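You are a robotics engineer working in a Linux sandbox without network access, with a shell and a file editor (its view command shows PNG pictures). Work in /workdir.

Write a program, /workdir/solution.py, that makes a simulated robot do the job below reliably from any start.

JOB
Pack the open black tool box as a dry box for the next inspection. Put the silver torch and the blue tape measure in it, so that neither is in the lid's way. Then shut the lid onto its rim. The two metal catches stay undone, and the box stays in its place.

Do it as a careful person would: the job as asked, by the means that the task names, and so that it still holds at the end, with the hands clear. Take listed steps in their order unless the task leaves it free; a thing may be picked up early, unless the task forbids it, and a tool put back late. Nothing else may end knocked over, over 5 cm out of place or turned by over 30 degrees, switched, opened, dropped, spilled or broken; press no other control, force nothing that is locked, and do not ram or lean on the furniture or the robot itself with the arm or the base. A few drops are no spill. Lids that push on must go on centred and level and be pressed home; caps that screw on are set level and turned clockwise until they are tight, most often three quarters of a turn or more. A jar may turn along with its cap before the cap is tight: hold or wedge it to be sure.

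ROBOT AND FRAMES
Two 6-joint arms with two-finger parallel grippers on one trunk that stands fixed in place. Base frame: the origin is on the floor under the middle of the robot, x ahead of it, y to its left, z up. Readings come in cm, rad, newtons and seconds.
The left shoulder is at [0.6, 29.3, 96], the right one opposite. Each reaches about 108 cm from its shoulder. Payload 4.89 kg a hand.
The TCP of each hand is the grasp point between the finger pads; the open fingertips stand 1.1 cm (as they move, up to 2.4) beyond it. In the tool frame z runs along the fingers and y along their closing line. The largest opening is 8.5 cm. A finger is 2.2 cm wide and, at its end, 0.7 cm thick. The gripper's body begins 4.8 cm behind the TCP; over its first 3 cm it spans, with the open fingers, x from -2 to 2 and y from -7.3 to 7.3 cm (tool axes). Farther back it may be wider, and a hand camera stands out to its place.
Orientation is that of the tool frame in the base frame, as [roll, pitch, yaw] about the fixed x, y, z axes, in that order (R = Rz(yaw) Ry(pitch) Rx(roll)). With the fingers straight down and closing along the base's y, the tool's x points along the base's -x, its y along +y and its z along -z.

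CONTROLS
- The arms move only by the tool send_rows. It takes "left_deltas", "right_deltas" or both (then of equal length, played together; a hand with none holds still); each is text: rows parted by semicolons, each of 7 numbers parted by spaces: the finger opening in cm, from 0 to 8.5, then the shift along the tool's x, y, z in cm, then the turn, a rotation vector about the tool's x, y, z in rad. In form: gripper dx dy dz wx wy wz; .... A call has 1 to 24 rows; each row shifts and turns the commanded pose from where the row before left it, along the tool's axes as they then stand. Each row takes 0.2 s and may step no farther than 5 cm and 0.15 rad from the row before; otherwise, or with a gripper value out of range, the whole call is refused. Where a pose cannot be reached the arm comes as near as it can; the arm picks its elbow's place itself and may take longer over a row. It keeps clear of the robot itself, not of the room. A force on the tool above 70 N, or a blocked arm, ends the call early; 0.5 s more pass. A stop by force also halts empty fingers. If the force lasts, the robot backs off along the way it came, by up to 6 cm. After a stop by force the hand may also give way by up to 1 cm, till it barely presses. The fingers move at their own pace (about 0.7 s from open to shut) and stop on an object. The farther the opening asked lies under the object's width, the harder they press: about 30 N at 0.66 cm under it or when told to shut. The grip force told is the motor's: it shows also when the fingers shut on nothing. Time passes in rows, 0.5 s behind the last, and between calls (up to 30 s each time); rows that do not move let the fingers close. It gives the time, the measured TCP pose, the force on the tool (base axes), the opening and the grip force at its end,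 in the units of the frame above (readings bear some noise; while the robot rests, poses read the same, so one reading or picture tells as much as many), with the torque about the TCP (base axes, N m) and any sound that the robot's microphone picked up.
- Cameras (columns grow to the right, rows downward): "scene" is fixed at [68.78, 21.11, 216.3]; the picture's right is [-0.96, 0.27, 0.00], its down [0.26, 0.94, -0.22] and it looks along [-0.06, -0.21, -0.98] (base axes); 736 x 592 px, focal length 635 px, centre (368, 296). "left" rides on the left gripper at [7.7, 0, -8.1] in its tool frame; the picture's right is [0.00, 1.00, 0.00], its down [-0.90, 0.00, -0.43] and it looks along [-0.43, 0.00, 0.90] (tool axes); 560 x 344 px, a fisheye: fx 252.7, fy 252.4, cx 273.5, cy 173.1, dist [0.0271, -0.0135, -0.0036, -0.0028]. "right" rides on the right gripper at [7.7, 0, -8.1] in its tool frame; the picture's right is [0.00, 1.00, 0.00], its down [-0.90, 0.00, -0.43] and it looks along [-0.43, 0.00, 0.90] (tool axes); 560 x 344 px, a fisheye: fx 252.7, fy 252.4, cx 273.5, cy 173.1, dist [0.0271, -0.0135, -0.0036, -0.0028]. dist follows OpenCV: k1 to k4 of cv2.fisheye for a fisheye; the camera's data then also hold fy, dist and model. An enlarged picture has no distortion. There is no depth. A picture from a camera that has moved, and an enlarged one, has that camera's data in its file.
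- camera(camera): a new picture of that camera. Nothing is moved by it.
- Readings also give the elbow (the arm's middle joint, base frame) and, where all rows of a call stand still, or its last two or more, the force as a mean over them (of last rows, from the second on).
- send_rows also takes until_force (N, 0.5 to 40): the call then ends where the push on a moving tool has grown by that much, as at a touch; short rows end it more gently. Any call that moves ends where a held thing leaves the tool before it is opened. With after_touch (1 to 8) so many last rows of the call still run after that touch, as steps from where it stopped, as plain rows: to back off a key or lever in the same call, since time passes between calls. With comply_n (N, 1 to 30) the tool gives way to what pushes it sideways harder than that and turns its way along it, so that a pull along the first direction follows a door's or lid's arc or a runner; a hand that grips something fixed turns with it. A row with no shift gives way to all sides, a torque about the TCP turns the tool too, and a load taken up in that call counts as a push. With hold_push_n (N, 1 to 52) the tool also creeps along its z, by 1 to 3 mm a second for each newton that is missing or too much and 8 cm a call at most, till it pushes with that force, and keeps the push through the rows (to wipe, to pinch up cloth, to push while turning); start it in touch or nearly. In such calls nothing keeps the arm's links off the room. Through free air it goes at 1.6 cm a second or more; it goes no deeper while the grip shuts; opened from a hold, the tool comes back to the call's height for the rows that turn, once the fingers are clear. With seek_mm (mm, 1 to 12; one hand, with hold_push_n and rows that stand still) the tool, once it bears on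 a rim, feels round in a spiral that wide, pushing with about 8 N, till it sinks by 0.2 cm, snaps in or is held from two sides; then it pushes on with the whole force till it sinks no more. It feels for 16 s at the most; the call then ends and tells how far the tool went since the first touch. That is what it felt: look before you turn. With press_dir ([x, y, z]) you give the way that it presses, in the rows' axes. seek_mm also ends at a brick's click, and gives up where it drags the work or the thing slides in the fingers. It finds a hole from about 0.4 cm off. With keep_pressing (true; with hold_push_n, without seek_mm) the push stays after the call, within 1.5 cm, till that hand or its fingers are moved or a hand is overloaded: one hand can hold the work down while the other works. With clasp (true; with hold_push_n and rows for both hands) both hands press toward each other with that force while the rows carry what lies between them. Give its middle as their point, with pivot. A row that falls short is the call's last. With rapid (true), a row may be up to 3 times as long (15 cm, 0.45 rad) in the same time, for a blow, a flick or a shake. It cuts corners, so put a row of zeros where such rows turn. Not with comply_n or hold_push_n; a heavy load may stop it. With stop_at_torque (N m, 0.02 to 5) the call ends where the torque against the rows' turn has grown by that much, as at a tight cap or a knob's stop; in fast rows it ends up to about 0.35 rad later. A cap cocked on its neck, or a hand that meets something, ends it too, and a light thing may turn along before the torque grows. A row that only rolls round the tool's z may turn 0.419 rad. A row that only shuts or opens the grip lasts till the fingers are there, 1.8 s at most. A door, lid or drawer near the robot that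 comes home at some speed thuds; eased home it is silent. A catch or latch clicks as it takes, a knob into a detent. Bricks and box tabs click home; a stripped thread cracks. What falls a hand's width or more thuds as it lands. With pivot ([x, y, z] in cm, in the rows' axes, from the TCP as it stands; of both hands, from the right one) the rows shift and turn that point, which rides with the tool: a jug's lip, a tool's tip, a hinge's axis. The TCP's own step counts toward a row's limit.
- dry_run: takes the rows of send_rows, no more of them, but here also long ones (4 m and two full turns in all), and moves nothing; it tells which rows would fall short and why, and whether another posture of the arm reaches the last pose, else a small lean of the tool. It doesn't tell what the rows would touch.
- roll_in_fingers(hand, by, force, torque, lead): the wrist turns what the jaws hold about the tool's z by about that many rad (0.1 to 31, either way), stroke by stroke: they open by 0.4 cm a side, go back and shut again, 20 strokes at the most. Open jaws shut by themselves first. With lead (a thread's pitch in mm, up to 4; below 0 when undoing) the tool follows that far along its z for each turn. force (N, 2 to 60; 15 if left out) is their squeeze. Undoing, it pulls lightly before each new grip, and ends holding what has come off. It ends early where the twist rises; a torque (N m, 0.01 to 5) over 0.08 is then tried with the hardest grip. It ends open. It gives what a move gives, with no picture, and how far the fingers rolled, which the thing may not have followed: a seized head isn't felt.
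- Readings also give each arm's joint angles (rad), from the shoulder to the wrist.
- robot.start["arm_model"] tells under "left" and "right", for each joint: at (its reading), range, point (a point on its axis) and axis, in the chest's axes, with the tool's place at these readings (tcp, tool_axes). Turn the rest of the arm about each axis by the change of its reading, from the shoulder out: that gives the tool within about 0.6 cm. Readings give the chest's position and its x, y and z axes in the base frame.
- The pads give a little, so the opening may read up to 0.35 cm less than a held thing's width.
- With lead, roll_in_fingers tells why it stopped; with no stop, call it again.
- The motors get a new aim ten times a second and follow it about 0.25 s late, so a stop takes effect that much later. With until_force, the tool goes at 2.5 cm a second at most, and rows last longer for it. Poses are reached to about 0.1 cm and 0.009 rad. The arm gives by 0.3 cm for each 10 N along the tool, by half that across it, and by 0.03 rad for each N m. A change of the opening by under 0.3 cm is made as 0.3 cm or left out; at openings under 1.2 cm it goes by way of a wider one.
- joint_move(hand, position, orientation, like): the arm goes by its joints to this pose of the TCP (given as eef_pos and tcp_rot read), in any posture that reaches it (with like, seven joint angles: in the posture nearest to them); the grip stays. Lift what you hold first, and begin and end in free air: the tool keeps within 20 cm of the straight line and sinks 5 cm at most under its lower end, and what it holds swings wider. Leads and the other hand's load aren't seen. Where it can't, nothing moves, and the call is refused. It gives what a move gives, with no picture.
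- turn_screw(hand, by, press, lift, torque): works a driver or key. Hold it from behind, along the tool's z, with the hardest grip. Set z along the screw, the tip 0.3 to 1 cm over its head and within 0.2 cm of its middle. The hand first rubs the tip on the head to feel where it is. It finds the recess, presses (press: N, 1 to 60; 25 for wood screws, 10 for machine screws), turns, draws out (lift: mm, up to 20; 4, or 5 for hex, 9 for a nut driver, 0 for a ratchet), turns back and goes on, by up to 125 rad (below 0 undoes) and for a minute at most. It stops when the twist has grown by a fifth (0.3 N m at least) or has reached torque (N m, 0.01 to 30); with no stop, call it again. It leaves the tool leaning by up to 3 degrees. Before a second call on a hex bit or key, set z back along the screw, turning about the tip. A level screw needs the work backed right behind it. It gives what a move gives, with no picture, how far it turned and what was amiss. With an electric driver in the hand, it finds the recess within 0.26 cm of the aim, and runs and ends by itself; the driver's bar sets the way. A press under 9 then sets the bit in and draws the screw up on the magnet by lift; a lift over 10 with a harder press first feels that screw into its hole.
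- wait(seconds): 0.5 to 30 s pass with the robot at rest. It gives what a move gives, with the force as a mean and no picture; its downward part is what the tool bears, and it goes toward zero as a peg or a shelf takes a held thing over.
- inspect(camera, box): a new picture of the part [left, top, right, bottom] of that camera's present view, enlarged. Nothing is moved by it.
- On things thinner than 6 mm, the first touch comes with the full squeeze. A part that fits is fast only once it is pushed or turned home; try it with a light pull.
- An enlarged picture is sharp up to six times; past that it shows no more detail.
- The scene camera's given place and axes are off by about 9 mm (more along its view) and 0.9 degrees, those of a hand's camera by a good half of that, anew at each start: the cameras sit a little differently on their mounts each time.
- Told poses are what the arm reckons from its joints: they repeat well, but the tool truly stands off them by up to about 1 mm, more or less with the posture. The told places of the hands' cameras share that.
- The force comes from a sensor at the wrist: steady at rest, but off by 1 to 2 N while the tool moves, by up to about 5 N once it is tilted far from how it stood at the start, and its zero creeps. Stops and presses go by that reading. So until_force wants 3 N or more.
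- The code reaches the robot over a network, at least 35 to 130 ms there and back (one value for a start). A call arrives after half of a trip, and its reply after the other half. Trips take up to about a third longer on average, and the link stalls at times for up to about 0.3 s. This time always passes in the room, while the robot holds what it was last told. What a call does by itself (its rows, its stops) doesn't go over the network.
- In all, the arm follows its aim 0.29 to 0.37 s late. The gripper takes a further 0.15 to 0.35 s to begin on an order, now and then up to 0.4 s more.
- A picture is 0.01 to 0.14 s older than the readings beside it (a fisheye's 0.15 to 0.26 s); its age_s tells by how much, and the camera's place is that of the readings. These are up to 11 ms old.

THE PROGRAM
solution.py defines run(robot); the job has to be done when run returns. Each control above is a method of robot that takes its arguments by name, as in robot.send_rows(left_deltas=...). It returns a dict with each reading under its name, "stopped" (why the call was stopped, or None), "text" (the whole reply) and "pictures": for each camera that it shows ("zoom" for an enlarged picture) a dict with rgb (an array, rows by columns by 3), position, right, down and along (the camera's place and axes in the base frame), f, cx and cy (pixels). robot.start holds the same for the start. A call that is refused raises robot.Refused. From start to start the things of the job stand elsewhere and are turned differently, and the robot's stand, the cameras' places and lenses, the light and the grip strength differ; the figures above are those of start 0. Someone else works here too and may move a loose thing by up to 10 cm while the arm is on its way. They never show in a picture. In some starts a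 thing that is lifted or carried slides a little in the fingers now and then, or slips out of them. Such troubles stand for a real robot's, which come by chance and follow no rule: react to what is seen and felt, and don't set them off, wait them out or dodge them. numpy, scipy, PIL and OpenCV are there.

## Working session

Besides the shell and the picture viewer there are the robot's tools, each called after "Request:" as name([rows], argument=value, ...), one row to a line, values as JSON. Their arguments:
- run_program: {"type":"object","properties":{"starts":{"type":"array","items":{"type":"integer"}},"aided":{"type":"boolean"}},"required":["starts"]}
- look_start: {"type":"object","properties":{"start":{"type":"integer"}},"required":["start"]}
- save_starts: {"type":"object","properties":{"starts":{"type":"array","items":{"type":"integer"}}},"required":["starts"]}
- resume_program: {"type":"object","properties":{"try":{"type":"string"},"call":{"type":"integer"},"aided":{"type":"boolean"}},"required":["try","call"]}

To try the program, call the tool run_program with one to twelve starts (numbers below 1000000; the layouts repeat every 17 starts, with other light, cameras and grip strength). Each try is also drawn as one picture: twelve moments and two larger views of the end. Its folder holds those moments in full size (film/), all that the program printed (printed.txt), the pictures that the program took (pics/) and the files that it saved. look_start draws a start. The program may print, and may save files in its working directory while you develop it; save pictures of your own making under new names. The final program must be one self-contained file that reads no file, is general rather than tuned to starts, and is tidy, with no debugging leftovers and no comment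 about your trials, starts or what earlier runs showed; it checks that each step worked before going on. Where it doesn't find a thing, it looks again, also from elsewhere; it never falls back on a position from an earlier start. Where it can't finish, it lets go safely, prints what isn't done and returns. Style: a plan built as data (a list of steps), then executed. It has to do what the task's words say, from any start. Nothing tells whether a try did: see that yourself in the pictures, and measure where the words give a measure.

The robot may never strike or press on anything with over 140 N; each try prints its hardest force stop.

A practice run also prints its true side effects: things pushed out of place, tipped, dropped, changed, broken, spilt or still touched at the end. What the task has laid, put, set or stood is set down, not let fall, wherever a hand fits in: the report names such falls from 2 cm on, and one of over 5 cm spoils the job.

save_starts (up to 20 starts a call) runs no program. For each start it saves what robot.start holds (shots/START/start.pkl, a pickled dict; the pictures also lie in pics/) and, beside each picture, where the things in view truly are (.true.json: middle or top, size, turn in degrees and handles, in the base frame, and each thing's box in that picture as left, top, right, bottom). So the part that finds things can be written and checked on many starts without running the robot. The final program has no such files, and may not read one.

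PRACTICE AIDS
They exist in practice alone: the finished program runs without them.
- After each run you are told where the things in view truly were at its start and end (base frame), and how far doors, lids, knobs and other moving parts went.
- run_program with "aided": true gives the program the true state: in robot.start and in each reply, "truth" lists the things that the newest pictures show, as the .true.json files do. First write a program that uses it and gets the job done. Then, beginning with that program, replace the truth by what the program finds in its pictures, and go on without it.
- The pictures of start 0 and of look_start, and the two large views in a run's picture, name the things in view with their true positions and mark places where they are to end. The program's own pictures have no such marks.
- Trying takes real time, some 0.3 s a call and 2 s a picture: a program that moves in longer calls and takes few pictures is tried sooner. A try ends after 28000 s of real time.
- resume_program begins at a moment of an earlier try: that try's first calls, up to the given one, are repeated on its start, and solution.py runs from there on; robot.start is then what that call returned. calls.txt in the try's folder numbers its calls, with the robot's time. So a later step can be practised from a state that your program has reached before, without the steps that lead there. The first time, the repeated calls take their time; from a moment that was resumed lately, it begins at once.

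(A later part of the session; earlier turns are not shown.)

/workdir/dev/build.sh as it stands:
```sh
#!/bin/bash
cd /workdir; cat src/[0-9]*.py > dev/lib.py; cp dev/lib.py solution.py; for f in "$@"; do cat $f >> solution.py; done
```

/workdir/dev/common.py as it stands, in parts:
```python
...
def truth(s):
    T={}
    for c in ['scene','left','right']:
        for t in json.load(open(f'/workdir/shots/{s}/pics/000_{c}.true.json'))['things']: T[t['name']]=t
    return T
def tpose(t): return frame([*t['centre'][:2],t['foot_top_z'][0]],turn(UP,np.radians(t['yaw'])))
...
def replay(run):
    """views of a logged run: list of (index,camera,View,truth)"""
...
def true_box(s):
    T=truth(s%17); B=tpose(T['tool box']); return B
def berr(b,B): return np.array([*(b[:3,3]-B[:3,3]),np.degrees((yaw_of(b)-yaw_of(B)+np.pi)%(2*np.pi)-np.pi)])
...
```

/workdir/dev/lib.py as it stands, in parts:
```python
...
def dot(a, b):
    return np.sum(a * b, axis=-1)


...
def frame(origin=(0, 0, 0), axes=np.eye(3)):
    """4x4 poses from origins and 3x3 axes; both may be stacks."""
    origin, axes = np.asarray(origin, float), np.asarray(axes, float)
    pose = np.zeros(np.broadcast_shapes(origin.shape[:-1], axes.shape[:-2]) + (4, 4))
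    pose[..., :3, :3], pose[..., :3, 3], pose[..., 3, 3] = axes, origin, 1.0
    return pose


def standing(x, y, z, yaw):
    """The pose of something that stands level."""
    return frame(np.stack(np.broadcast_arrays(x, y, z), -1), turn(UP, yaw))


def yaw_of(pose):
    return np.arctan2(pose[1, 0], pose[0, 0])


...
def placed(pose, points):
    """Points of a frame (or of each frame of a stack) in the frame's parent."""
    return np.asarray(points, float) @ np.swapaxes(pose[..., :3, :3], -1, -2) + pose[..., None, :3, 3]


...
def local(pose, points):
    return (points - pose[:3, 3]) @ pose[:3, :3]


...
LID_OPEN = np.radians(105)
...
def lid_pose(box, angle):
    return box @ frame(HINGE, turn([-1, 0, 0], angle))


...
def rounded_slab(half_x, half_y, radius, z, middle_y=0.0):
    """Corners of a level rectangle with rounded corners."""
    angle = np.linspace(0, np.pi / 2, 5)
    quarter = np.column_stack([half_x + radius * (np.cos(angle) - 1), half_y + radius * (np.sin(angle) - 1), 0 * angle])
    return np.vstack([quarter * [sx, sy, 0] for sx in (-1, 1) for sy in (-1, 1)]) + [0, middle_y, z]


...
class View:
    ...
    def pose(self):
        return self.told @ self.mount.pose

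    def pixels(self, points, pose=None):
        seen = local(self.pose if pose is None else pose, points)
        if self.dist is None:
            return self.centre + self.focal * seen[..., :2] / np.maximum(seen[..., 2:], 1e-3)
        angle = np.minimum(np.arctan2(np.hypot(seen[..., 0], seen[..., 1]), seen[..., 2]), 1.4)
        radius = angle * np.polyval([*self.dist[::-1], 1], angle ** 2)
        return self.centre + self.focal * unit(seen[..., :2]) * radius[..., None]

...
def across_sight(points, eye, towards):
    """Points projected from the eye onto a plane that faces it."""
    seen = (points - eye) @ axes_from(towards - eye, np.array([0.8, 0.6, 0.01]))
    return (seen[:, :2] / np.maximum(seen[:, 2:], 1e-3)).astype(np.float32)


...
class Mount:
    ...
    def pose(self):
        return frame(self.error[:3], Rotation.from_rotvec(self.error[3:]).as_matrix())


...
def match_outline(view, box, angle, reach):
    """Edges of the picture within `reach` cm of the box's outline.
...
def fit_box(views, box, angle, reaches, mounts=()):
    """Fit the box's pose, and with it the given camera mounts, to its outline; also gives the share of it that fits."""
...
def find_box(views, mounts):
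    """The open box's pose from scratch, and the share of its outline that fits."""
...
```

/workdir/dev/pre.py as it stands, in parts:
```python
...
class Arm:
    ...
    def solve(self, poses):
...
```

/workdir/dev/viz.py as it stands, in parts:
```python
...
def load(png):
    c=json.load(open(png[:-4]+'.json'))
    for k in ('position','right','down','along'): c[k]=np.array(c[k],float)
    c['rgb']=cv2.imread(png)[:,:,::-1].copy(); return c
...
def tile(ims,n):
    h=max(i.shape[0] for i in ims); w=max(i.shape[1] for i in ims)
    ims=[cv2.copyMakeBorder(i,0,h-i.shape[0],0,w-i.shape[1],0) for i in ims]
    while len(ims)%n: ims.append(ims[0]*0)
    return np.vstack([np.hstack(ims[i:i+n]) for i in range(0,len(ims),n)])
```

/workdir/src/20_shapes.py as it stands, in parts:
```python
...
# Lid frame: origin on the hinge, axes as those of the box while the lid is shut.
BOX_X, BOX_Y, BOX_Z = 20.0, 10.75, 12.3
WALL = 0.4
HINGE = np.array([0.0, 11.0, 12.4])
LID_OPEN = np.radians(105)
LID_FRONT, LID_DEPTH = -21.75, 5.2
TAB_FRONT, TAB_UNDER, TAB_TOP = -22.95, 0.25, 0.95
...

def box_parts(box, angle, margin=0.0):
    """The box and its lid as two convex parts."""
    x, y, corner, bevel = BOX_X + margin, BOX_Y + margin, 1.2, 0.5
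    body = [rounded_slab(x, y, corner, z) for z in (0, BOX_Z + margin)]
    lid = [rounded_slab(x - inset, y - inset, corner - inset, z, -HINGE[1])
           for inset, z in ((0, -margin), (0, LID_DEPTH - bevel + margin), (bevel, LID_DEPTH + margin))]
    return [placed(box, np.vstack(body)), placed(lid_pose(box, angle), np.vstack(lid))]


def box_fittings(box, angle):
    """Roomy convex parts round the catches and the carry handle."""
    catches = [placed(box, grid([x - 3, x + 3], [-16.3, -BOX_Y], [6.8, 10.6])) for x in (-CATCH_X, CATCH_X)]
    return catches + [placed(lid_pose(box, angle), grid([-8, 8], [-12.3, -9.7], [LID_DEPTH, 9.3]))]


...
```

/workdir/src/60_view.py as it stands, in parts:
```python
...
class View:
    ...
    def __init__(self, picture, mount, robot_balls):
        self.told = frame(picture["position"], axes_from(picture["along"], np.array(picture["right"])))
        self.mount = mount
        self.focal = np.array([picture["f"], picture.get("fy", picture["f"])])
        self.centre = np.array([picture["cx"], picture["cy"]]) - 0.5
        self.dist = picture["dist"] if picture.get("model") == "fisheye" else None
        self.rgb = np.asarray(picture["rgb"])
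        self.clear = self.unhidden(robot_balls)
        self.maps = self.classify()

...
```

Request:
run_program(starts=[17,18,19,20,21,22,23,24,25], aided=true)

```text
start 17: the program ran to its end; ended at 90 s after 39 calls; force stops 0; side effects: none; picture: runs/010_start17/film.png
truly, at the start (base frame, cm): torch middle [71.0, -37.2, 95.2], turned 143.0 degrees; tool box middle [72.6, -3.0, 99.1], turned -88.0 degrees; tape measure middle [61.6, 36.6, 96.3], turned -46.0 degrees; tool box lid middle [90.6, -2.4, 114.8], turned to 105.0 degrees (shut 0.0, open 105.0); right tool box catch middle [59.9, -14.7, 101.4], turned to 90.0 degrees (shut 0.0, open 90.0); left tool box catch middle [59.2, 7.7, 101.4], turned to 90.0 degrees (shut 0.0, open 90.0)
truly, at the end (base frame, cm): torch middle [71.0, -37.2, 95.2], turned 143.0 degrees; tool box middle [72.6, -3.0, 99.1], turned -88.0 degrees; tape measure middle [61.6, 36.6, 96.3], turned -46.0 degrees; tool box lid middle [90.6, -2.4, 114.8], turned to 105.0 degrees (shut 0.0, open 105.0)
truly, parts that move: tool box lid turns from 0 (shut) to 105 (open) degrees: 105 at the start, 105 to 105 on the way, 105 at the end; right tool box catch turns from 0 (shut) to 90 (open) degrees: 90 at the start, 90 to 90 on the way, 90 at the end; left tool box catch turns from 0 (shut) to 90 (open) degrees: 90 at the start, 90 to 90 on the way, 90 at the end; kitchen scale tare button slides from 0 (shut) to 2 (open) mm: -0 at the start, -0 to -0 on the way, -0 at the end; camera box inner flap turns from 0 (shut) to 150 (open) degrees: 93 at the start, 93 to 93 on the way, 93 at the end; camera box dust flap turns from 0 (shut) to 140 (open) degrees: 88.8 at the start, 88.8 to 88.8 on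 the way, 88.8 at the end; camera box end flap turns from 0 (shut) to 160 (open) degrees: 90 at the start, 90 to 90 on the way, 90 at the end; case zip slides from 104 (shut) to 0 (open) mm: 0 at the start, 0 to 0 on the way, 0 at the end
[74.15 -3.3  92.35] 0.8840579710144928
left 3 34.2
left 2 44.4
right 3 74.3
right 2 85.0
cpu 7.6 calls 39

start 18: the program ran to its end; ended at 95 s after 40 calls; force stops 0; side effects: none; picture: runs/010_start18/film.png
truly, at the start (base frame, cm): torch middle [64.4, -51.8, 95.2], turned 121.0 degrees; tool box middle [67.5, -8.1, 99.1], turned -14.0 degrees; tape measure middle [72.2, 28.1, 96.3], turned 34.0 degrees; tool box lid middle [71.8, 9.4, 114.8], turned to 105.0 degrees (shut 0.0, open 105.0); left tool box catch middle [53.5, -18.2, 101.4], turned to 90.0 degrees (shut 0.0, open 90.0)
truly, at the end (base frame, cm): torch middle [64.4, -51.8, 95.2], turned 121.0 degrees; tool box middle [67.5, -8.1, 99.1], turned -14.0 degrees; tape measure middle [72.2, 28.1, 96.3], turned 34.0 degrees; tool box lid middle [71.8, 9.4, 114.8], turned to 105.0 degrees (shut 0.0, open 105.0)
truly, parts that move: tool box lid turns from 0 (shut) to 105 (open) degrees: 105 at the start, 105 to 105 on the way, 105 at the end; left tool box catch turns from 0 (shut) to 90 (open) degrees: 90 at the start, 90 to 90 on the way, 90 at the end; right tool box catch turns from 0 (shut) to 90 (open) degrees: 90 at the start, 90 to 90 on the way, 90 at the end; long carton flap turns from 0 (shut) to 150 (open) degrees: 104.9 at the start, 104.9 to 104.9 on the way, 104.9 at the end; meter power button slides from 0 (shut) to 2 (open) mm: -0 at the start, -0 to -0 on the way, -0 at the end; kitchen scale tare button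 slides from 0 (shut) to 2 (open) mm: -0 at the start, -0 to -0 on the way, -0 at the end; camera box dust flap turns from 0 (shut) to 140 (open) degrees: 88.8 at the start, 88.8 to 88.8 on the way, 88.8 at the end; camera box inner flap turns from 0 (shut) to 150 (open) degrees: 93 at the start, 93 to 93 on the way, 93 at the end
[67.58 -7.56 92.39] 0.7449494949494949
left 3 37.6
left 2 49.4
right 3 76.6
right 2 87.6
cpu 7.9 calls 40

start 19: the program ran to its end; ended at 92 s after 40 calls; force stops 0; side effects: none; picture: runs/010_start19/film.png
truly, at the start (base frame, cm): torch middle [57.8, -48.5, 95.2], turned 63.0 degrees; tool box middle [69.9, 5.8, 99.1], turned -103.0 degrees; tape measure middle [56.8, 43.0, 96.3], turned 88.0 degrees; tool box lid middle [87.4, 1.7, 114.8], turned to 105.0 degrees (shut 0.0, open 105.0); left tool box catch middle [59.7, 19.6, 101.4], turned to 90.0 degrees (shut 0.0, open 90.0); right tool box catch middle [54.6, -2.2, 101.4], turned to 90.0 degrees (shut 0.0, open 90.0)
truly, at the end (base frame, cm): torch middle [57.8, -48.5, 95.2], turned 63.0 degrees; tool box middle [69.9, 5.8, 99.1], turned -103.0 degrees; tape measure middle [56.8, 43.0, 96.3], turned 88.0 degrees; tool box lid middle [87.4, 1.7, 114.8], turned to 105.0 degrees (shut 0.0, open 105.0)
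truly, parts that move: tool box lid turns from 0 (shut) to 105 (open) degrees: 105 at the start, 105 to 105 on the way, 105 at the end; left tool box catch turns from 0 (shut) to 90 (open) degrees: 90 at the start, 90 to 90 on the way, 90 at the end; right tool box catch turns from 0 (shut) to 90 (open) degrees: 90 at the start, 90 to 90 on the way, 90 at the end; kitchen scale tare button slides from 0 (shut) to 2 (open) mm: -0 at the start, -0 to -0 on the way, -0 at the end; camera box dust flap turns from 0 (shut) to 140 (open) degrees: 88.8 at the start, 88.8 to 88.8 on the way, 88.8 at the end; camera box inner flap turns from 0 (shut) to 150 (open) degrees: 93 at the start, 93 to 93 on the way, 93 at the end; camera box end flap turns from 0 (shut) to 160 (open) degrees: 90 at the start, 90 to 90 on the way, 90 at the end; recorder power button slides from 0 (shut) to 2 (open) mm: -0 at the start, -0 to -0 on the way, -0 at the end
[71.14  5.92 92.44] 0.7752808988764045
left 3 36.0
left 2 46.0
right 3 77.0
right 2 88.6
cpu 7.7 calls 40

start 20: the program ran to its end; ended at 90 s after 40 calls; force stops 0; side effects: none; picture: runs/010_start20/film.png
truly, at the start (base frame, cm): torch middle [60.5, -24.3, 95.2], turned 19.0 degrees; tool box middle [67.6, 2.0, 99.1], turned -90.0 degrees; tape measure middle [74.3, 31.0, 96.3], turned -65.0 degrees; tool box lid middle [85.6, 2.0, 114.8], turned to 105.0 degrees (shut 0.0, open 105.0); right tool box catch middle [54.5, -9.2, 101.4], turned to 90.0 degrees (shut 0.0, open 90.0); left tool box catch middle [54.5, 13.2, 101.4], turned to 90.0 degrees (shut 0.0, open 90.0)
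truly, at the end (base frame, cm): torch middle [60.5, -24.3, 95.2], turned 19.0 degrees; tool box middle [67.6, 2.0, 99.1], turned -90.0 degrees; tape measure middle [74.3, 31.0, 96.3], turned -65.0 degrees; tool box lid middle [85.6, 2.0, 114.8], turned to 105.0 degrees (shut 0.0, open 105.0)
truly, parts that move: tool box lid turns from 0 (shut) to 105 (open) degrees: 105 at the start, 105 to 105 on the way, 105 at the end; right tool box catch turns from 0 (shut) to 90 (open) degrees: 90 at the start, 90 to 90 on the way, 90 at the end; left tool box catch turns from 0 (shut) to 90 (open) degrees: 90 at the start, 90 to 90 on the way, 90 at the end; long carton flap turns from 0 (shut) to 150 (open) degrees: 104.9 at the start, 104.9 to 104.9 on the way, 104.9 at the end; meter power button slides from 0 (shut) to 2 (open) mm: -0 at the start, -0 to -0 on the way, -0 at the end; kitchen scale tare button slides from 0 (shut) to 2 (open) mm: -0 at the start, -0 to -0 on the way, -0 at the end
[68.44  2.08 92.68] 0.8311688311688312
left 3 35.8
left 2 46.4
right 3 76.6
right 2 86.3
cpu 7.9 calls 40

start 21: the program ran to its end; ended at 91 s after 39 calls; force stops 0; side effects: none; picture: runs/010_start21/film.png
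truly, at the start (base frame, cm): torch middle [74.2, -49.5, 95.2], turned 83.0 degrees; tool box middle [71.8, 7.3, 99.1], turned -174.0 degrees; tape measure middle [70.8, 31.1, 96.3], turned 19.0 degrees; tool box lid middle [73.6, -10.5, 114.8], turned to 105.0 degrees (shut 0.0, open 105.0); right tool box catch middle [59.3, 19.3, 101.4], turned to 90.0 degrees (shut 0.0, open 90.0)
truly, at the end (base frame, cm): torch middle [74.2, -49.5, 95.2], turned 83.0 degrees; tool box middle [71.8, 7.3, 99.1], turned -174.0 degrees; tape measure middle [70.8, 31.1, 96.3], turned 19.0 degrees; tool box lid middle [73.6, -10.5, 114.8], turned to 105.0 degrees (shut 0.0, open 105.0)
truly, parts that move: tool box lid turns from 0 (shut) to 105 (open) degrees: 105 at the start, 105 to 105 on the way, 105 at the end; right tool box catch turns from 0 (shut) to 90 (open) degrees: 90 at the start, 90 to 90 on the way, 90 at the end; left tool box catch turns from 0 (shut) to 90 (open) degrees: 90 at the start, 90 to 90 on the way, 90 at the end; long carton flap turns from 0 (shut) to 150 (open) degrees: 104.9 at the start, 104.9 to 104.9 on the way, 104.9 at the end; kitchen scale tare button slides from 0 (shut) to 2 (open) mm: -0 at the start, -0 to -0 on the way, -0 at the end; camera box dust flap turns from 0 (shut) to 140 (open) degrees: 88.8 at the start, 88.8 to 88.8 on the way, 88.8 at the end; camera box inner flap turns from 0 (shut) to 150 (open) degrees: 93 at the start, 93 to 93 on the way, 93 at the end; camera box end flap turns from 0 (shut) to 160 (open) degrees: 90 at the start, 90 to 90 on the way, 90 at the end
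[72.11  6.69 91.91] 0.8217270194986073
left 3 34.1
left 2 44.0
right 3 74.8
right 2 86.7
cpu 7.7 calls 39

start 22: the program ran to its end; ended at 91 s after 40 calls; force stops 0; side effects: none; picture: runs/010_start22/film.png
truly, at the start (base frame, cm): torch middle [64.9, -26.5, 95.2], turned 17.0 degrees; tool box middle [70.0, -4.7, 99.1], turned 7.0 degrees; tape measure middle [74.7, 34.8, 96.3], turned -165.0 degrees; tool box lid middle [67.7, 13.1, 114.8], turned to 105.0 degrees (shut 0.0, open 105.0); left tool box catch middle [60.7, -19.1, 101.4], turned to 90.0 degrees (shut 0.0, open 90.0)
truly, at the end (base frame, cm): torch middle [64.9, -26.5, 95.2], turned 17.0 degrees; tool box middle [70.0, -4.7, 99.1], turned 7.0 degrees; tape measure middle [74.7, 34.8, 96.3], turned -165.0 degrees; tool box lid middle [67.7, 13.1, 114.8], turned to 105.0 degrees (shut 0.0, open 105.0)
truly, parts that move: tool box lid turns from 0 (shut) to 105 (open) degrees: 105 at the start, 105 to 105 on the way, 105 at the end; left tool box catch turns from 0 (shut) to 90 (open) degrees: 90 at the start, 90 to 90 on the way, 90 at the end; right tool box catch turns from 0 (shut) to 90 (open) degrees: 90 at the start, 90 to 90 on the way, 90 at the end; long carton flap turns from 0 (shut) to 150 (open) degrees: 104.9 at the start, 104.9 to 104.9 on the way, 104.9 at the end; meter power button slides from 0 (shut) to 2 (open) mm: -0 at the start, -0 to -0 on the way, -0 at the end; practice wall hatch turns from 0 (shut) to 130 (open) degrees: 0 at the start, 0 to 0 on the way, 0 at the end
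[70.43 -4.72 92.45] 0.7728531855955678
left 3 36.8
left 2 48.1
right 3 75.5
right 2 84.9
cpu 8.0 calls 40

start 23: the program ran to its end; ended at 100 s after 41 calls; force stops 0; side effects: none; picture: runs/010_start23/film.png
truly, at the start (base frame, cm): torch middle [72.9, -45.1, 95.2], turned 146.0 degrees; tool box middle [73.4, -1.1, 99.1], turned -73.0 degrees; tape measure middle [81.5, 28.2, 96.3], turned 5.0 degrees; tool box lid middle [90.5, 4.1, 114.8], turned to 105.0 degrees (shut 0.0, open 105.0); left tool box catch middle [57.5, 5.7, 101.4], turned to 90.0 degrees (shut 0.0, open 90.0)
truly, at the end (base frame, cm): torch middle [72.9, -45.1, 95.2], turned 146.0 degrees; tool box middle [73.4, -1.1, 99.1], turned -73.0 degrees; tape measure middle [81.5, 28.2, 96.3], turned 5.0 degrees; tool box lid middle [90.5, 4.1, 114.8], turned to 105.0 degrees (shut 0.0, open 105.0)
truly, parts that move: tool box lid turns from 0 (shut) to 105 (open) degrees: 105 at the start, 105 to 105 on the way, 105 at the end; left tool box catch turns from 0 (shut) to 90 (open) degrees: 90 at the start, 90 to 90 on the way, 90 at the end; right tool box catch turns from 0 (shut) to 90 (open) degrees: 90 at the start, 90 to 90 on the way, 90 at the end; long carton flap turns from 0 (shut) to 150 (open) degrees: 104.9 at the start, 104.9 to 104.9 on the way, 104.9 at the end; kitchen scale tare button slides from 0 (shut) to 2 (open) mm: -0 at the start, -0 to -0 on the way, -0 at the end; recorder power button slides from 0 (shut) to 2 (open) mm: -0 at the start, -0 to -0 on the way, -0 at the end; record button slides from 0 (shut) to 2 (open) mm: -0 at the start, -0 to -0 on the way, -0 at the end; camera box dust flap turns from 0 (shut)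 to 140 (open) degrees: 88.8 at the start, 88.8 to 88.8 on the way, 88.8 at the end
[74.87 -0.93 92.67] 0.8303249097472925
left 3 37.1
left 2 52.4
right 3 84.5
right 2 96.1
cpu 8.6 calls 41

start 24: the program ran to its end; ended at 89 s after 38 calls; force stops 0; side effects: none; picture: runs/010_start24/film.png
truly, at the start (base frame, cm): torch middle [62.7, -29.6, 95.2], turned 161.0 degrees; tool box middle [75.0, 10.3, 99.1], turned 96.0 degrees; tape measure middle [76.8, 43.7, 96.3], turned 13.0 degrees; tool box lid middle [57.1, 8.3, 114.8], turned to 105.0 degrees (shut 0.0, open 105.0)
truly, at the end (base frame, cm): torch middle [62.7, -29.6, 95.2], turned 161.0 degrees; tool box middle [75.0, 10.3, 99.1], turned 96.0 degrees; tape measure middle [76.8, 43.7, 96.3], turned 13.0 degrees; tool box lid middle [57.1, 8.3, 114.8], turned to 105.0 degrees (shut 0.0, open 105.0)
truly, parts that move: tool box lid turns from 0 (shut) to 105 (open) degrees: 105 at the start, 105 to 105 on the way, 105 at the end; right tool box catch turns from 0 (shut) to 90 (open) degrees: 90 at the start, 90 to 90 on the way, 90 at the end; left tool box catch turns from 0 (shut) to 90 (open) degrees: 90 at the start, 90 to 90 on the way, 90 at the end; long carton flap turns from 0 (shut) to 150 (open) degrees: 104.9 at the start, 104.9 to 104.9 on the way, 104.9 at the end; meter power button slides from 0 (shut) to 2 (open) mm: -0 at the start, -0 to -0 on the way, -0 at the end; practice wall hatch turns from 0 (shut) to 130 (open) degrees: 0 at the start, 0 to 0 on the way, 0 at the end; kitchen scale tare button slides from 0 (shut) to 2 (open) mm: -0 at the start, -0 to -0 on the way, -0 at the end
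[75.09 10.47 92.13] 0.7987987987987988
left 3 34.1
left 2 44.5
right 3 73.4
right 2 83.3
cpu 8.1 calls 38

start 25: the program ran to its end; ended at 91 s after 40 calls; force stops 0; side effects: none; picture: runs/010_start25/film.png
truly, at the start (base frame, cm): torch middle [62.5, -55.8, 95.2], turned -34.0 degrees; tool box middle [68.6, -0.8, 99.1], turned -40.0 degrees; tape measure middle [57.4, 32.1, 96.3], turned -133.0 degrees; tool box lid middle [80.2, 12.9, 114.8], turned to 105.0 degrees (shut 0.0, open 105.0); left tool box catch middle [51.5, -3.5, 101.4], turned to 90.0 degrees (shut 0.0, open 90.0)
truly, at the end (base frame, cm): torch middle [62.5, -55.8, 95.2], turned -34.0 degrees; tool box middle [68.6, -0.8, 99.1], turned -40.0 degrees; tape measure middle [57.4, 32.1, 96.3], turned -133.0 degrees; tool box lid middle [80.2, 12.9, 114.8], turned to 105.0 degrees (shut 0.0, open 105.0)
truly, parts that move: tool box lid turns from 0 (shut) to 105 (open) degrees: 105 at the start, 105 to 105 on the way, 105 at the end; left tool box catch turns from 0 (shut) to 90 (open) degrees: 90 at the start, 90 to 90 on the way, 90 at the end; right tool box catch turns from 0 (shut) to 90 (open) degrees: 90 at the start, 90 to 90 on the way, 90 at the end; long carton flap turns from 0 (shut) to 150 (open) degrees: 104.9 at the start, 104.9 to 104.9 on the way, 104.9 at the end; meter power button slides from 0 (shut) to 2 (open) mm: -0 at the start, -0 to -0 on the way, -0 at the end; kitchen scale tare button slides from 0 (shut) to 2 (open) mm: -0 at the start, -0 to -0 on the way, -0 at the end; recorder power button slides from 0 (shut) to 2 (open) mm: -0 at the start, -0 to -0 on the way, -0 at the end; camera box dust flap turns from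 0 (shut) to 140 (open) degrees: 88.8 at the start, 88.8 to 88.8 on the way, 88.8 at the end
[69.4   0.21 91.99] 0.8283132530120482
left 3 33.5
left 2 44.0
right 3 74.5
right 2 86.6
cpu 7.8 calls 40
```

Request:
run_program(starts=[26,27,28,29,30,31,32,33], aided=true)

```text
start 26: the program ran to its end; ended at 93 s after 39 calls; force stops 0; side effects: none; picture: runs/011_start26/film.png
truly, at the start (base frame, cm): torch middle [59.9, -29.0, 95.2], turned 19.0 degrees; tool box middle [68.4, -7.6, 99.1], turned 177.0 degrees; tape measure middle [76.8, 16.7, 96.3], turned -58.0 degrees; tool box lid middle [67.4, -25.5, 114.8], turned to 105.0 degrees (shut 0.0, open 105.0); right tool box catch middle [58.0, 6.1, 101.4], turned to 90.0 degrees (shut 0.0, open 90.0)
truly, at the end (base frame, cm): torch middle [59.9, -29.0, 95.2], turned 19.0 degrees; tool box middle [68.4, -7.6, 99.1], turned 177.0 degrees; tape measure middle [76.8, 16.7, 96.3], turned -58.0 degrees; tool box lid middle [67.4, -25.5, 114.8], turned to 105.0 degrees (shut 0.0, open 105.0); right tool box catch middle [58.0, 6.1, 101.4], turned to 90.0 degrees (shut 0.0, open 90.0); left tool box catch middle [80.4, 4.8, 101.4], turned to 90.0 degrees (shut 0.0, open 90.0); cradle plug middle [83.0, -29.0, 94.1], turned 90.0 degrees; cradle lead middle [88.8, -24.5, 93.3]; power bank middle [83.0, -36.5, 94.1], turned 90.0 degrees; camera light button middle [97.0, -3.9, 95.6], slid to -0.0 (shut 0.0, open 0.2); camera power button middle [96.8, -2.2, 95.6], slid to -0.0 (shut 0.0, open 0.2); charging cradle middle [93.5, -33.5, 94.4], turned -90.0 degrees; inspection camera middle [97.0, -3.9, 94.3], turned -82.0 degrees
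truly, parts that move: tool box lid turns from 0 (shut) to 105 (open) degrees: 105 at the start, 105 to 105 on the way, 105 at the end; right tool box catch turns from 0 (shut) to 90 (open) degrees: 90 at the start, 90 to 90 on the way, 90 at the end; left tool box catch turns from 0 (shut) to 90 (open) degrees: 90 at the start, 90 to 90 on the way, 90 at the end; camera power button slides from 0 (shut) to 2 (open) mm: -0 at the start, -0 to -0 on the way, -0 at the end; camera light button slides from 0 (shut) to 2 (open) mm: -0 at the start, -0 to -0 on the way, -0 at the end; long carton flap turns from 0 (shut) to 150 (open) degrees: 104.9 at the start, 104.9 to 104.9 on the way, 104.9 at the end; kitchen scale tare button slides from 0 (shut) to 2 (open) mm: -0 at the start, -0 to -0 on the way, -0 at the end; recorder power button slides from 0 (shut) to 2 (open) mm: -0 at the start, -0 to -0 on the way, -0 at the end
[68.42 -8.13 92.11] 0.5843023255813954
left 3 37.3
left 2 47.3
right 3 74.3
right 2 93.2
Traceback (most recent call last):
  File "solution.py", line 1047, in run
    try: _run(spy)
         ~~~~^^^^^
  File "solution.py", line 1027, in run
    body.park(side)
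    ~~~~~~~~~^^^^^^
  File "solution.py", line 961, in park
    raise Trouble(f"the {side} arm did not get out of the way ({stopped})")
<run_path>.Trouble: the right arm did not get out of the way (no free route)

cpu 24.1 calls 39

start 27: the program ran to its end; ended at 86 s after 39 calls; force stops 0; side effects: none; picture: runs/011_start27/film.png
truly, at the start (base frame, cm): torch middle [66.8, -40.9, 95.2], turned 105.0 degrees; tool box middle [61.2, 10.3, 99.1], turned 87.0 degrees; tape measure middle [66.2, 39.1, 96.3], turned -152.0 degrees; tool box lid middle [43.3, 11.1, 114.8], turned to 105.0 degrees (shut 0.0, open 105.0)
truly, at the end (base frame, cm): torch middle [66.8, -40.9, 95.2], turned 105.0 degrees; tool box middle [61.2, 10.3, 99.1], turned 87.0 degrees; tape measure middle [66.2, 39.1, 96.3], turned -152.0 degrees; tool box lid middle [43.3, 11.1, 114.8], turned to 105.0 degrees (shut 0.0, open 105.0)
truly, parts that move: tool box lid turns from 0 (shut) to 105 (open) degrees: 105 at the start, 105 to 105 on the way, 105 at the end; left tool box catch turns from 0 (shut) to 90 (open) degrees: 90 at the start, 90 to 90 on the way, 90 at the end; right tool box catch turns from 0 (shut) to 90 (open) degrees: 90 at the start, 90 to 90 on the way, 90 at the end; long carton flap turns from 0 (shut) to 150 (open) degrees: 104.9 at the start, 104.9 to 104.9 on the way, 104.9 at the end; kitchen scale tare button slides from 0 (shut) to 2 (open) mm: -0 at the start, -0 to -0 on the way, -0 at the end; case zip slides from 104 (shut) to 0 (open) mm: 0 at the start, 0 to 0 on the way, 0 at the end; camera box inner flap turns from 0 (shut) to 150 (open) degrees: 93 at the start, 93 to 93 on the way, 93 at the end; recorder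 power button slides from 0 (shut) to 2 (open) mm: -0 at the start, -0 to -0 on the way, -0 at the end
[61.06 10.37 92.33] 0.7421875
left 3 29.6
left 2 42.0
right 3 70.4
right 2 81.1
cpu 8.6 calls 39

start 28: the program ran to its end; ended at 94 s after 40 calls; force stops 0; side effects: none; picture: runs/011_start28/film.png
truly, at the start (base frame, cm): torch middle [63.5, -40.5, 95.2], turned 78.0 degrees; tool box middle [62.9, -3.0, 99.1], turned -121.0 degrees; tape measure middle [64.9, 24.9, 96.3], turned -94.0 degrees; tool box lid middle [78.3, -12.2, 114.8], turned to 105.0 degrees (shut 0.0, open 105.0); right tool box catch middle [45.9, -6.0, 101.4], turned to 90.0 degrees (shut 0.0, open 90.0); left tool box catch middle [57.3, 13.3, 101.4], turned to 90.0 degrees (shut 0.0, open 90.0)
truly, at the end (base frame, cm): torch middle [63.5, -40.5, 95.2], turned 78.0 degrees; tool box middle [62.9, -3.0, 99.1], turned -121.0 degrees; tape measure middle [64.9, 24.9, 96.3], turned -94.0 degrees; tool box lid middle [78.3, -12.2, 114.8], turned to 105.0 degrees (shut 0.0, open 105.0)
truly, parts that move: tool box lid turns from 0 (shut) to 105 (open) degrees: 105 at the start, 105 to 105 on the way, 105 at the end; right tool box catch turns from 0 (shut) to 90 (open) degrees: 90 at the start, 90 to 90 on the way, 90 at the end; left tool box catch turns from 0 (shut) to 90 (open) degrees: 90 at the start, 90 to 90 on the way, 90 at the end; long carton flap turns from 0 (shut) to 150 (open) degrees: 104.9 at the start, 104.9 to 104.9 on the way, 104.9 at the end; kitchen scale tare button slides from 0 (shut) to 2 (open) mm: -0 at the start, -0 to -0 on the way, -0 at the end; case zip slides from 104 (shut) to 0 (open) mm: 0 at the start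, 0 to 0 on the way, 0 at the end; camera box inner flap turns from 0 (shut) to 150 (open) degrees: 93 at the start, 93 to 93 on the way, 93 at the end; camera box end flap turns from 0 (shut) to 160 (open) degrees: 90 at the start, 90 to 90 on the way, 90 at the end
[64.35 -3.13 92.33] 0.6704545454545454
left 3 35.2
left 2 45.5
right 3 73.3
right 2 88.0
cpu 8.9 calls 40

start 29: the program ran to its end; ended at 89 s after 39 calls; force stops 0; side effects: none; picture: runs/011_start29/film.png
truly, at the start (base frame, cm): torch middle [64.3, -44.8, 95.2], turned 1.0 degrees; tool box middle [59.7, 7.3, 99.1], turned -86.0 degrees; tape measure middle [63.0, 37.2, 96.3], turned 118.0 degrees; tool box lid middle [77.6, 8.4, 114.8], turned to 105.0 degrees (shut 0.0, open 105.0); right tool box catch middle [47.4, -4.8, 101.4], turned to 90.0 degrees (shut 0.0, open 90.0); left tool box catch middle [45.9, 17.6, 101.4], turned to 90.0 degrees (shut 0.0, open 90.0)
truly, at the end (base frame, cm): torch middle [64.3, -44.8, 95.2], turned 1.0 degrees; tool box middle [59.7, 7.3, 99.1], turned -86.0 degrees; tape measure middle [63.0, 37.2, 96.3], turned 118.0 degrees; tool box lid middle [77.6, 8.4, 114.8], turned to 105.0 degrees (shut 0.0, open 105.0)
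truly, parts that move: tool box lid turns from 0 (shut) to 105 (open) degrees: 105 at the start, 105 to 105 on the way, 105 at the end; right tool box catch turns from 0 (shut) to 90 (open) degrees: 90 at the start, 90 to 90 on the way, 90 at the end; left tool box catch turns from 0 (shut) to 90 (open) degrees: 90 at the start, 90 to 90 on the way, 90 at the end; long carton flap turns from 0 (shut) to 150 (open) degrees: 104.9 at the start, 104.9 to 104.9 on the way, 104.9 at the end; kitchen scale tare button slides from 0 (shut) to 2 (open) mm: -0 at the start, -0 to -0 on the way, -0 at the end; camera box dust flap turns from 0 (shut) to 140 (open) degrees: 88.8 at the start, 88.8 to 88.8 on the way, 88.8 at the end; camera box inner flap turns from 0 (shut) to 150 (open) degrees: 93 at the start, 93 to 93 on the way, 93 at the end; camera box end flap turns from 0 (shut) to 160 (open) degrees: 90 at the start, 90 to 90 on the way, 90 at the end
[60.39  7.19 92.15] 0.9390581717451524
left 3 32.4
left 2 42.5
right 3 72.4
right 2 83.9
cpu 7.9 calls 39

start 30: the program ran to its end; ended at 92 s after 40 calls; force stops 0; side effects: none; picture: runs/011_start30/film.png
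truly, at the start (base frame, cm): torch middle [63.7, -46.5, 95.2], turned 7.0 degrees; tool box middle [69.7, -1.3, 99.1], turned -96.0 degrees; tape measure middle [65.9, 26.7, 96.3], turned -69.0 degrees; tool box lid middle [87.6, -3.2, 114.8], turned to 105.0 degrees (shut 0.0, open 105.0); left tool box catch middle [57.9, 11.3, 101.4], turned to 90.0 degrees (shut 0.0, open 90.0); right tool box catch middle [55.5, -11.0, 101.4], turned to 90.0 degrees (shut 0.0, open 90.0)
truly, at the end (base frame, cm): torch middle [63.7, -46.5, 95.2], turned 7.0 degrees; tool box middle [69.7, -1.3, 99.1], turned -96.0 degrees; tape measure middle [65.9, 26.7, 96.3], turned -69.0 degrees; tool box lid middle [87.6, -3.2, 114.8], turned to 105.0 degrees (shut 0.0, open 105.0)
truly, parts that move: tool box lid turns from 0 (shut) to 105 (open) degrees: 105 at the start, 105 to 105 on the way, 105 at the end; left tool box catch turns from 0 (shut) to 90 (open) degrees: 90 at the start, 90 to 90 on the way, 90 at the end; right tool box catch turns from 0 (shut) to 90 (open) degrees: 90 at the start, 90 to 90 on the way, 90 at the end; long carton flap turns from 0 (shut) to 150 (open) degrees: 104.9 at the start, 104.9 to 104.9 on the way, 104.9 at the end; meter power button slides from 0 (shut) to 2 (open) mm: -0 at the start, -0 to -0 on the way, -0 at the end; kitchen scale tare button slides from 0 (shut) to 2 (open) mm: -0 at the start, -0 to -0 on the way, -0 at the end; recorder power button slides from 0 (shut) to 2 (open) mm: -0 at the start, -0 to -0 on the way, -0 at the end; record button slides from 0 (shut) to 2 (open) mm: -0 at the start, -0 to -0 on the way, -0 at the end
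[71.02 -1.86 92.55] 0.7981651376146789
left 3 37.6
left 2 47.9
right 3 77.0
right 2 87.5
cpu 7.4 calls 40

start 31: the program ran to its end; ended at 93 s after 40 calls; force stops 0; side effects: none; picture: runs/011_start31/film.png
truly, at the start (base frame, cm): torch middle [59.3, -40.4, 95.2], turned 178.0 degrees; tool box middle [70.3, 1.2, 99.1], turned -75.0 degrees; tape measure middle [53.6, 36.0, 96.3], turned -59.0 degrees; tool box lid middle [87.7, 5.8, 114.8], turned to 105.0 degrees (shut 0.0, open 105.0)
truly, at the end (base frame, cm): torch middle [59.3, -40.4, 95.2], turned 178.0 degrees; tool box middle [70.3, 1.2, 99.1], turned -75.0 degrees; tape measure middle [53.6, 36.0, 96.3], turned -59.0 degrees; tool box lid middle [87.7, 5.8, 114.8], turned to 105.0 degrees (shut 0.0, open 105.0)
truly, parts that move: tool box lid turns from 0 (shut) to 105 (open) degrees: 105 at the start, 105 to 105 on the way, 105 at the end; left tool box catch turns from 0 (shut) to 90 (open) degrees: 90 at the start, 90 to 90 on the way, 90 at the end; right tool box catch turns from 0 (shut) to 90 (open) degrees: 90 at the start, 90 to 90 on the way, 90 at the end; kitchen scale tare button slides from 0 (shut) to 2 (open) mm: -0 at the start, -0 to -0 on the way, -0 at the end; recorder power button slides from 0 (shut) to 2 (open) mm: -0 at the start, -0 to -0 on the way, -0 at the end; record button slides from 0 (shut) to 2 (open) mm: -0 at the start, -0 to -0 on the way, -0 at the end; camera box dust flap turns from 0 (shut) to 140 (open) degrees: 88.8 at the start, 88.8 to 88.8 on the way, 88.8 at the end; camera box inner flap turns from 0 (shut) to 150 (open) degrees: 93 at the start, 93 to 93 on the way, 93 at the end
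[71.62  1.89 93.26] 0.8557377049180328
left 3 35.6
left 2 45.8
right 3 77.0
right 2 88.6
cpu 8.2 calls 40

start 32: the program ran to its end; ended at 92 s after 39 calls; force stops 0; side effects: none; picture: runs/011_start32/film.png
truly, at the start (base frame, cm): torch middle [72.1, -25.3, 95.2], turned -171.0 degrees; tool box middle [75.3, 1.9, 99.1], turned -94.0 degrees; tape measure middle [59.2, 41.4, 96.3], turned 50.0 degrees; tool box lid middle [93.2, 0.8, 114.8], turned to 105.0 degrees (shut 0.0, open 105.0)
truly, at the end (base frame, cm): torch middle [72.1, -25.3, 95.2], turned -171.0 degrees; tool box middle [75.3, 1.9, 99.1], turned -94.0 degrees; tape measure middle [59.2, 41.4, 96.3], turned 50.0 degrees; tool box lid middle [93.2, 0.8, 114.8], turned to 105.0 degrees (shut 0.0, open 105.0)
truly, parts that move: tool box lid turns from 0 (shut) to 105 (open) degrees: 105 at the start, 105 to 105 on the way, 105 at the end; left tool box catch turns from 0 (shut) to 90 (open) degrees: 90 at the start, 90 to 90 on the way, 90 at the end; right tool box catch turns from 0 (shut) to 90 (open) degrees: 90 at the start, 90 to 90 on the way, 90 at the end; meter power button slides from 0 (shut) to 2 (open) mm: -0 at the start, -0 to -0 on the way, -0 at the end
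[76.98  2.08 91.64] 0.8805460750853242
left 3 37.5
left 2 48.2
right 3 75.5
right 2 85.7
cpu 7.9 calls 39

start 33: the program ran to its end; ended at 93 s after 39 calls; force stops 0; side effects: none; picture: runs/011_start33/film.png
truly, at the start (base frame, cm): torch middle [72.7, -29.2, 95.2], turned 81.0 degrees; tool box middle [67.8, 2.9, 99.1], turned -7.0 degrees; tape measure middle [74.0, 29.6, 96.3], turned 139.0 degrees; tool box lid middle [70.0, 20.7, 114.8], turned to 105.0 degrees (shut 0.0, open 105.0); left tool box catch middle [55.0, -8.7, 101.4], turned to 90.0 degrees (shut 0.0, open 90.0)
truly, at the end (base frame, cm): torch middle [72.7, -29.2, 95.2], turned 81.0 degrees; tool box middle [67.8, 2.9, 99.1], turned -7.0 degrees; tape measure middle [74.0, 29.6, 96.3], turned 139.0 degrees; tool box lid middle [70.0, 20.7, 114.8], turned to 105.0 degrees (shut 0.0, open 105.0)
truly, parts that move: tool box lid turns from 0 (shut) to 105 (open) degrees: 105 at the start, 105 to 105 on the way, 105 at the end; left tool box catch turns from 0 (shut) to 90 (open) degrees: 90 at the start, 90 to 90 on the way, 90 at the end; right tool box catch turns from 0 (shut) to 90 (open) degrees: 90 at the start, 90 to 90 on the way, 90 at the end; long carton flap turns from 0 (shut) to 150 (open) degrees: 104.9 at the start, 104.9 to 104.9 on the way, 104.9 at the end; kitchen scale tare button slides from 0 (shut) to 2 (open) mm: -0 at the start, -0 to -0 on the way, -0 at the end; camera box inner flap turns from 0 (shut) to 150 (open) degrees: 93 at the start, 93 to 93 on the way, 93 at the end; camera box dust flap turns from 0 (shut) to 140 (open) degrees: 88.8 at the start, 88.8 to 88.8 on the way, 88.8 at the end; case zip slides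 from 104 (shut) to 0 (open) mm: 0 at the start, 0 to 0 on the way, 0 at the end
[67.89  3.43 91.57] 0.8128342245989305
left 3 34.8
left 2 45.1
right 3 76.9
right 2 87.9
cpu 8.2 calls 39
```

```bash
cd /workdir/dev; cat > cal.py <<'EOF'
from common import *
import lib
names='bx yf yb h tx tyf tyb rc lx lf lb l0 ld ltx ltf ltb bev du dv'.split()
P=np.array([20,-9.9,10.75,12.3,0,0,0,1.2, 20,-20.9,-0.25,0,5.2,0,0,0,0.5,0,0])
if len(sys.argv)>1: P=np.load('P.npy')
def slab(hx,y0,y1,r,z): return rounded_slab(hx,(y1-y0)/2,r,z,(y0+y1)/2)
def parts(P,box,angle):
    bx,yf,yb,h,tx,tyf,tyb,rc,lx,lf,lb,l0,ld,ltx,ltf,ltb,bev,du,dv=P
    body=np.vstack([slab(bx-tx,yf+tyf,yb-tyb,rc,0),slab(bx,yf,yb,rc,h)])
    lid=np.vstack([slab(lx,lf,lb,rc,l0),slab(lx-ltx,lf+ltf,lb-ltb,rc,ld-bev),slab(lx-ltx-bev,lf+ltf+bev,lb-ltb-bev,rc-bev,ld)])
    return [placed(box,body),placed(lid_pose(box,angle),lid)]
lib.box_parts=lambda box,angle,margin=0: parts(P,box,angle)
def fine_box(s):
    T=truth(s); B=tpose(T['tool box']); 
    pts=[(np.array(T['tool box']['centre'][:2]),(0,0))]
    if 'tool box lid' in T: pts.append((np.array(T['tool box lid']['pivot'][:2]),(0,11)))
    return B
runs=[]
for s in range(17,34):
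    V,M,st,log=replay(f'01[01]_start{s}'); runs.append(([v for _,_,v,_ in V],M,true_box(s)))
def weights_for(view,B,pts):
    # barycentric-like weights: express outline pts as combination of two hull corners
    out=[]
    C=np.vstack([local(B,p) for p in parts(P,B,LID_OPEN)]); n0=40
    W=np.zeros((len(pts),len(C)))
    eye=view.pose[:3,3]; segs=[]
    for off,part in zip((0,n0),parts(P,B,LID_OPEN)):
        idx=cv2.convexHull(across_sight(part,eye,part.mean(0)),returnPoints=False)[:,0]+off
        segs+=list(zip(idx,np.roll(idx,-1)))
    segs=np.array(segs); a,b=C[segs[:,0]],C[segs[:,1]]
    t=np.clip(dot(pts[:,None]-a,b-a)/(dot(b-a,b-a)+1e-12),0,1); d=np.linalg.norm(a+t[...,None]*(b-a)-pts[:,None],axis=-1); k=d.argmin(1); r=np.arange(len(pts))
    W[r,segs[k,0]]+=1-t[r,k]; W[r,segs[k,1]]+=t[r,k]; return W
states=[np.concatenate([B[:3,3],[yaw_of(B)],np.zeros(18)]) for _,_,B in runs]
for reach in (1.5,1.2,0.8,0.6,0.4,0.3,0.3):
    nP=len(P); H=np.zeros((nP,nP)); g=np.zeros(nP); keep=[]; allm=[]; inv=0
    for (vs,M,B),x in zip(runs,states):
        ms=list(M.values())
        def setm(x):
            for k,m in enumerate(ms): m.error=x[4+6*k:10+6*k]
        setm(x); Bx=standing(*x[:4])
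        mt=[match_outline(v,Bx,LID_OPEN,reach) for v in vs]; Ws=[weights_for(v,Bx,m[0]) for v,m in zip(vs,mt)]; inv+=sum(m[3] for m in mt)
        def f(x,P):
            setm(x); C=np.vstack(parts(P,standing(*x[:4]),LID_OPEN))
            return np.concatenate([dot(v.pixels(W@C)+(P[-2:] if v.dist is not None else 0)-m[1],m[2]) for v,m,W in zip(vs,mt,Ws)])
        r=f(x,P); Jx=np.column_stack([(f(x+1e-4*e,P)-r)/1e-4 for e in np.eye(22)]); Jp=np.column_stack([(f(x,P+1e-4*e)-r)/1e-4 for e in np.eye(nP)])
        w=0.15/(1+(r/(0.4+1.5*reach))**2)**2
        sp=np.concatenate([[.04,.04,.03,.006]]+[m.spread for m in ms]); pr=np.concatenate([B[:3,3],[yaw_of(B)],np.zeros(18)])
        A=Jx.T@(w[:,None]*Jx)+np.diag(sp**-2.); Bm=Jx.T@(w[:,None]*Jp); gx=Jx.T@(w*r)+(x-pr)/sp**2
        H+=Jp.T@(w[:,None]*Jp)-Bm.T@np.linalg.solve(A,Bm); g+=Jp.T@(w*r)-Bm.T@np.linalg.solve(A,gx); keep.append((A,Bm,gx)); allm.append(r)
    dP=-np.linalg.solve(H+np.eye(nP)*20,g); P=P+dP
    for x,(A,Bm,gx) in zip(states,keep): x-=np.linalg.solve(A,gx+Bm@dP)
    r=np.concatenate(allm); print(reach,'med %.2f share %.2f'%(np.median(abs(r)),np.sum(abs(r)<1.2)/inv),' '.join(f'{n}={v:.2f}' for n,v in zip(names,P)),flush=True)
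np.save('P.npy',P); S=np.array(states)
print('mount sd',S[:,4:].std(0)*np.tile([1,1,1,57,57,57],3)); print('mean',S[:,4:].mean(0)*np.tile([1,1,1,57,57,57],3))
pickle.dump(states,open('states.pkl','wb'))
EOF
time python cal.py
```

```text
1.5 med 2.35 share 0.22 bx=19.96 yf=-9.93 yb=10.65 h=12.11 tx=0.19 tyf=0.20 tyb=-0.06 rc=1.21 lx=19.94 lf=-20.89 lb=-0.33 l0=0.08 ld=5.37 ltx=0.06 ltf=-0.04 ltb=-0.02 bev=0.38 du=0.01 dv=-0.00
1.2 med 0.62 share 0.59 bx=19.93 yf=-9.94 yb=10.72 h=12.07 tx=0.21 tyf=0.24 tyb=0.09 rc=1.21 lx=19.90 lf=-20.89 lb=-0.31 l0=0.07 ld=5.39 ltx=0.04 ltf=-0.00 ltb=0.01 bev=0.27 du=-0.02 dv=0.02
0.8 med 0.29 share 0.74 bx=19.93 yf=-9.94 yb=10.75 h=12.05 tx=0.21 tyf=0.23 tyb=0.15 rc=1.22 lx=19.90 lf=-20.92 lb=-0.30 l0=0.07 ld=5.38 ltx=0.03 ltf=0.02 ltb=-0.01 bev=0.25 du=-0.06 dv=0.07
0.6 med 0.25 share 0.75 bx=19.93 yf=-9.94 yb=10.77 h=12.05 tx=0.21 tyf=0.22 tyb=0.18 rc=1.23 lx=19.90 lf=-20.94 lb=-0.29 l0=0.08 ld=5.38 ltx=0.02 ltf=0.04 ltb=-0.01 bev=0.26 du=-0.09 dv=0.11
0.4 med 0.24 share 0.76 bx=19.93 yf=-9.94 yb=10.77 h=12.05 tx=0.20 tyf=0.21 tyb=0.19 rc=1.24 lx=19.90 lf=-20.96 lb=-0.29 l0=0.08 ld=5.37 ltx=0.02 ltf=0.05 ltb=-0.02 bev=0.26 du=-0.10 dv=0.14
0.3 med 0.23 share 0.77 bx=19.93 yf=-9.94 yb=10.77 h=12.04 tx=0.19 tyf=0.20 tyb=0.19 rc=1.25 lx=19.90 lf=-20.97 lb=-0.29 l0=0.08 ld=5.37 ltx=0.02 ltf=0.06 ltb=-0.04 bev=0.26 du=-0.11 dv=0.17
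0.3 med 0.23 share 0.77 bx=19.93 yf=-9.94 yb=10.78 h=12.04 tx=0.18 tyf=0.19 tyb=0.19 rc=1.25 lx=19.90 lf=-20.98 lb=-0.29 l0=0.08 ld=5.37 ltx=0.02 ltf=0.06 ltb=-0.05 bev=0.27 du=-0.11 dv=0.19
mount sd [0.36 0.34 0.75 0.41 0.37 0.61 0.29 0.27 0.53 0.24 0.22 0.32 0.33 0.26 0.61 0.38 0.23 0.17]
mean [-0.09  0.08  0.08 -0.06 -0.06 -0.01 -0.09  0.01  0.11 -0.08  0.03  0.13  0.05  0.04 -0.08  0.07 -0.08  0.05]
real	0m16.037s
user	0m14.441s
sys	0m1.677s
```

```bash
cd /workdir; python - <<'EOF'
p='src/20_shapes.py'; s=open(p).read()
s=s.replace("BOX_X, BOX_Y, BOX_Z = 20.0, 10.75, 12.3","BOX_X, BOX_Y, BOX_Z = 19.92, 10.35, 12.05")
s=s.replace("HINGE = np.array([0.0, 11.0, 12.4])","HINGE = np.array([0.0, 10.6, 12.4])")
s=s.replace("LID_FRONT, LID_DEPTH = -21.75, 5.2","LID_FRONT, LID_DEPTH = -20.97, 5.37")
a=s.index("def box_parts"); b=s.index("def box_fittings")
s=s[:a]+'''def box_parts(box, angle, margin=0.0):
    """The box and its lid as two convex parts."""
    def slabs(layers, middle_y):
        return np.vstack([rounded_slab(BOX_X + margin - inset, BOX_Y + margin - inset, 1.25, z, middle_y) for inset, z in layers])

    body = slabs([(0.19, 0), (0, BOX_Z + margin)], 0)
    lid = slabs([(0, 0.08 - margin), (0, LID_DEPTH + margin - 0.27), (0.3, LID_DEPTH + margin)], LID_FRONT + BOX_Y)
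    return [placed(box, body), placed(lid_pose(box, angle), lid)]


'''+s[b:]
open(p,'w').write(s)
p='src/60_view.py'; s=open(p).read()
s=s.replace("""picture["cy"]]) - 0.5""","""picture["cy"]]) - 0.5""")
open(p,'w').write(s)
p='dev/common.py'; s=open(p).read()
s=s.replace("B=tpose(T['tool box']); return B","B=tpose(T['tool box'])@frame([0,0.41,0]); return B")
open(p,'w').write(s)
EOF
dev/build.sh; cd dev; cat > t7.py <<'EOF'
from common import *
out={}
for s in range(17,34):
    V,M,st,log=replay(f'01[01]_start{s}'); B=true_box(s)
    vs=[v for _,_,v,_ in V]
    b,sup=find_box(vs[:3],list(M.values())); e0=berr(b,B); s0=sup
    use=vs[:7]+vs[9:12]
    t=time.time(); b,sup=fit_box(use,b,LID_OPEN,(2,1.2,0.6,0.3,0.3),list(M.values())); print(s,e0,'%.2f'%s0,berr(b,B),'%.2f %.1f'%(sup,time.time()-t))
    out[s]=(b,{c:m.error for c,m in M.items()})
pickle.dump(out,open('fits.pkl','wb'))
EOF
python t7.py
```

```text
17 [ 0.41 -0.28 -0.27  0.02] 0.99 [ 0.07 -0.02 -0.04 -0.08] 0.87 0.4
18 [-0.35  0.11  0.63 -0.09] 0.79 [-0.13 -0.06  0.1   0.23] 0.79 0.4
19 [0.15 0.19 0.01 0.22] 0.95 [ 0.11  0.05 -0.07  0.12] 0.85 0.4
20 [-0.09  0.1  -0.05 -0.15] 0.95 [-0.03  0.03  0.06  0.03] 0.88 0.4
21 [-0.25 -0.17 -0.22 -0.62] 0.99 [-0.11 -0.04 -0.01 -0.13] 0.89 0.4
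22 [-0.02 -0.35  0.41  0.76] 0.87 [ 0.09 -0.04  0.11  0.56] 0.83 0.4
23 [ 0.19 -0.04  0.12  0.22] 0.95 [ 0.07 -0.   -0.03  0.23] 0.85 0.4
24 [-0.17 -0.05  0.17  0.47] 0.92 [0.04 0.21 0.07 0.5 ] 0.83 0.4
25 [-0.01  0.46 -0.35  0.66] 0.92 [-0.   -0.03 -0.    0.6 ] 0.88 0.4
26 [-0.34  0.15 -0.13 -0.21] 0.65 [-0.16 -0.02  0.15 -0.36] 0.61 0.4
27 [-0.28 -0.07  0.13  0.36] 0.74 [ 0.05 -0.02  0.08  0.3 ] 0.72 0.4
28 [ 0.61  0.05 -0.06  0.65] 0.91 [-0.01  0.   -0.18  0.45] 0.85 0.4
29 [ 0.08  0.   -0.21 -0.33] 0.98 [ 0.09 -0.1   0.03 -0.13] 0.93 0.4
30 [ 0.38 -0.56  0.1  -0.38] 0.92 [-0.06 -0.11  0.08 -0.28] 0.85 0.4
31 [0.14 0.46 0.74 0.17] 0.98 [ 0.05 -0.01  0.11 -0.  ] 0.86 0.4
32 [ 0.38  0.39 -0.45  0.9 ] 0.88 [-0.12 -0.23  0.08  0.48] 0.74 0.4
33 [-0.17  0.14 -0.44  0.07] 0.93 [-0.02  0.01 -0.09 -0.14] 0.83 0.4
```

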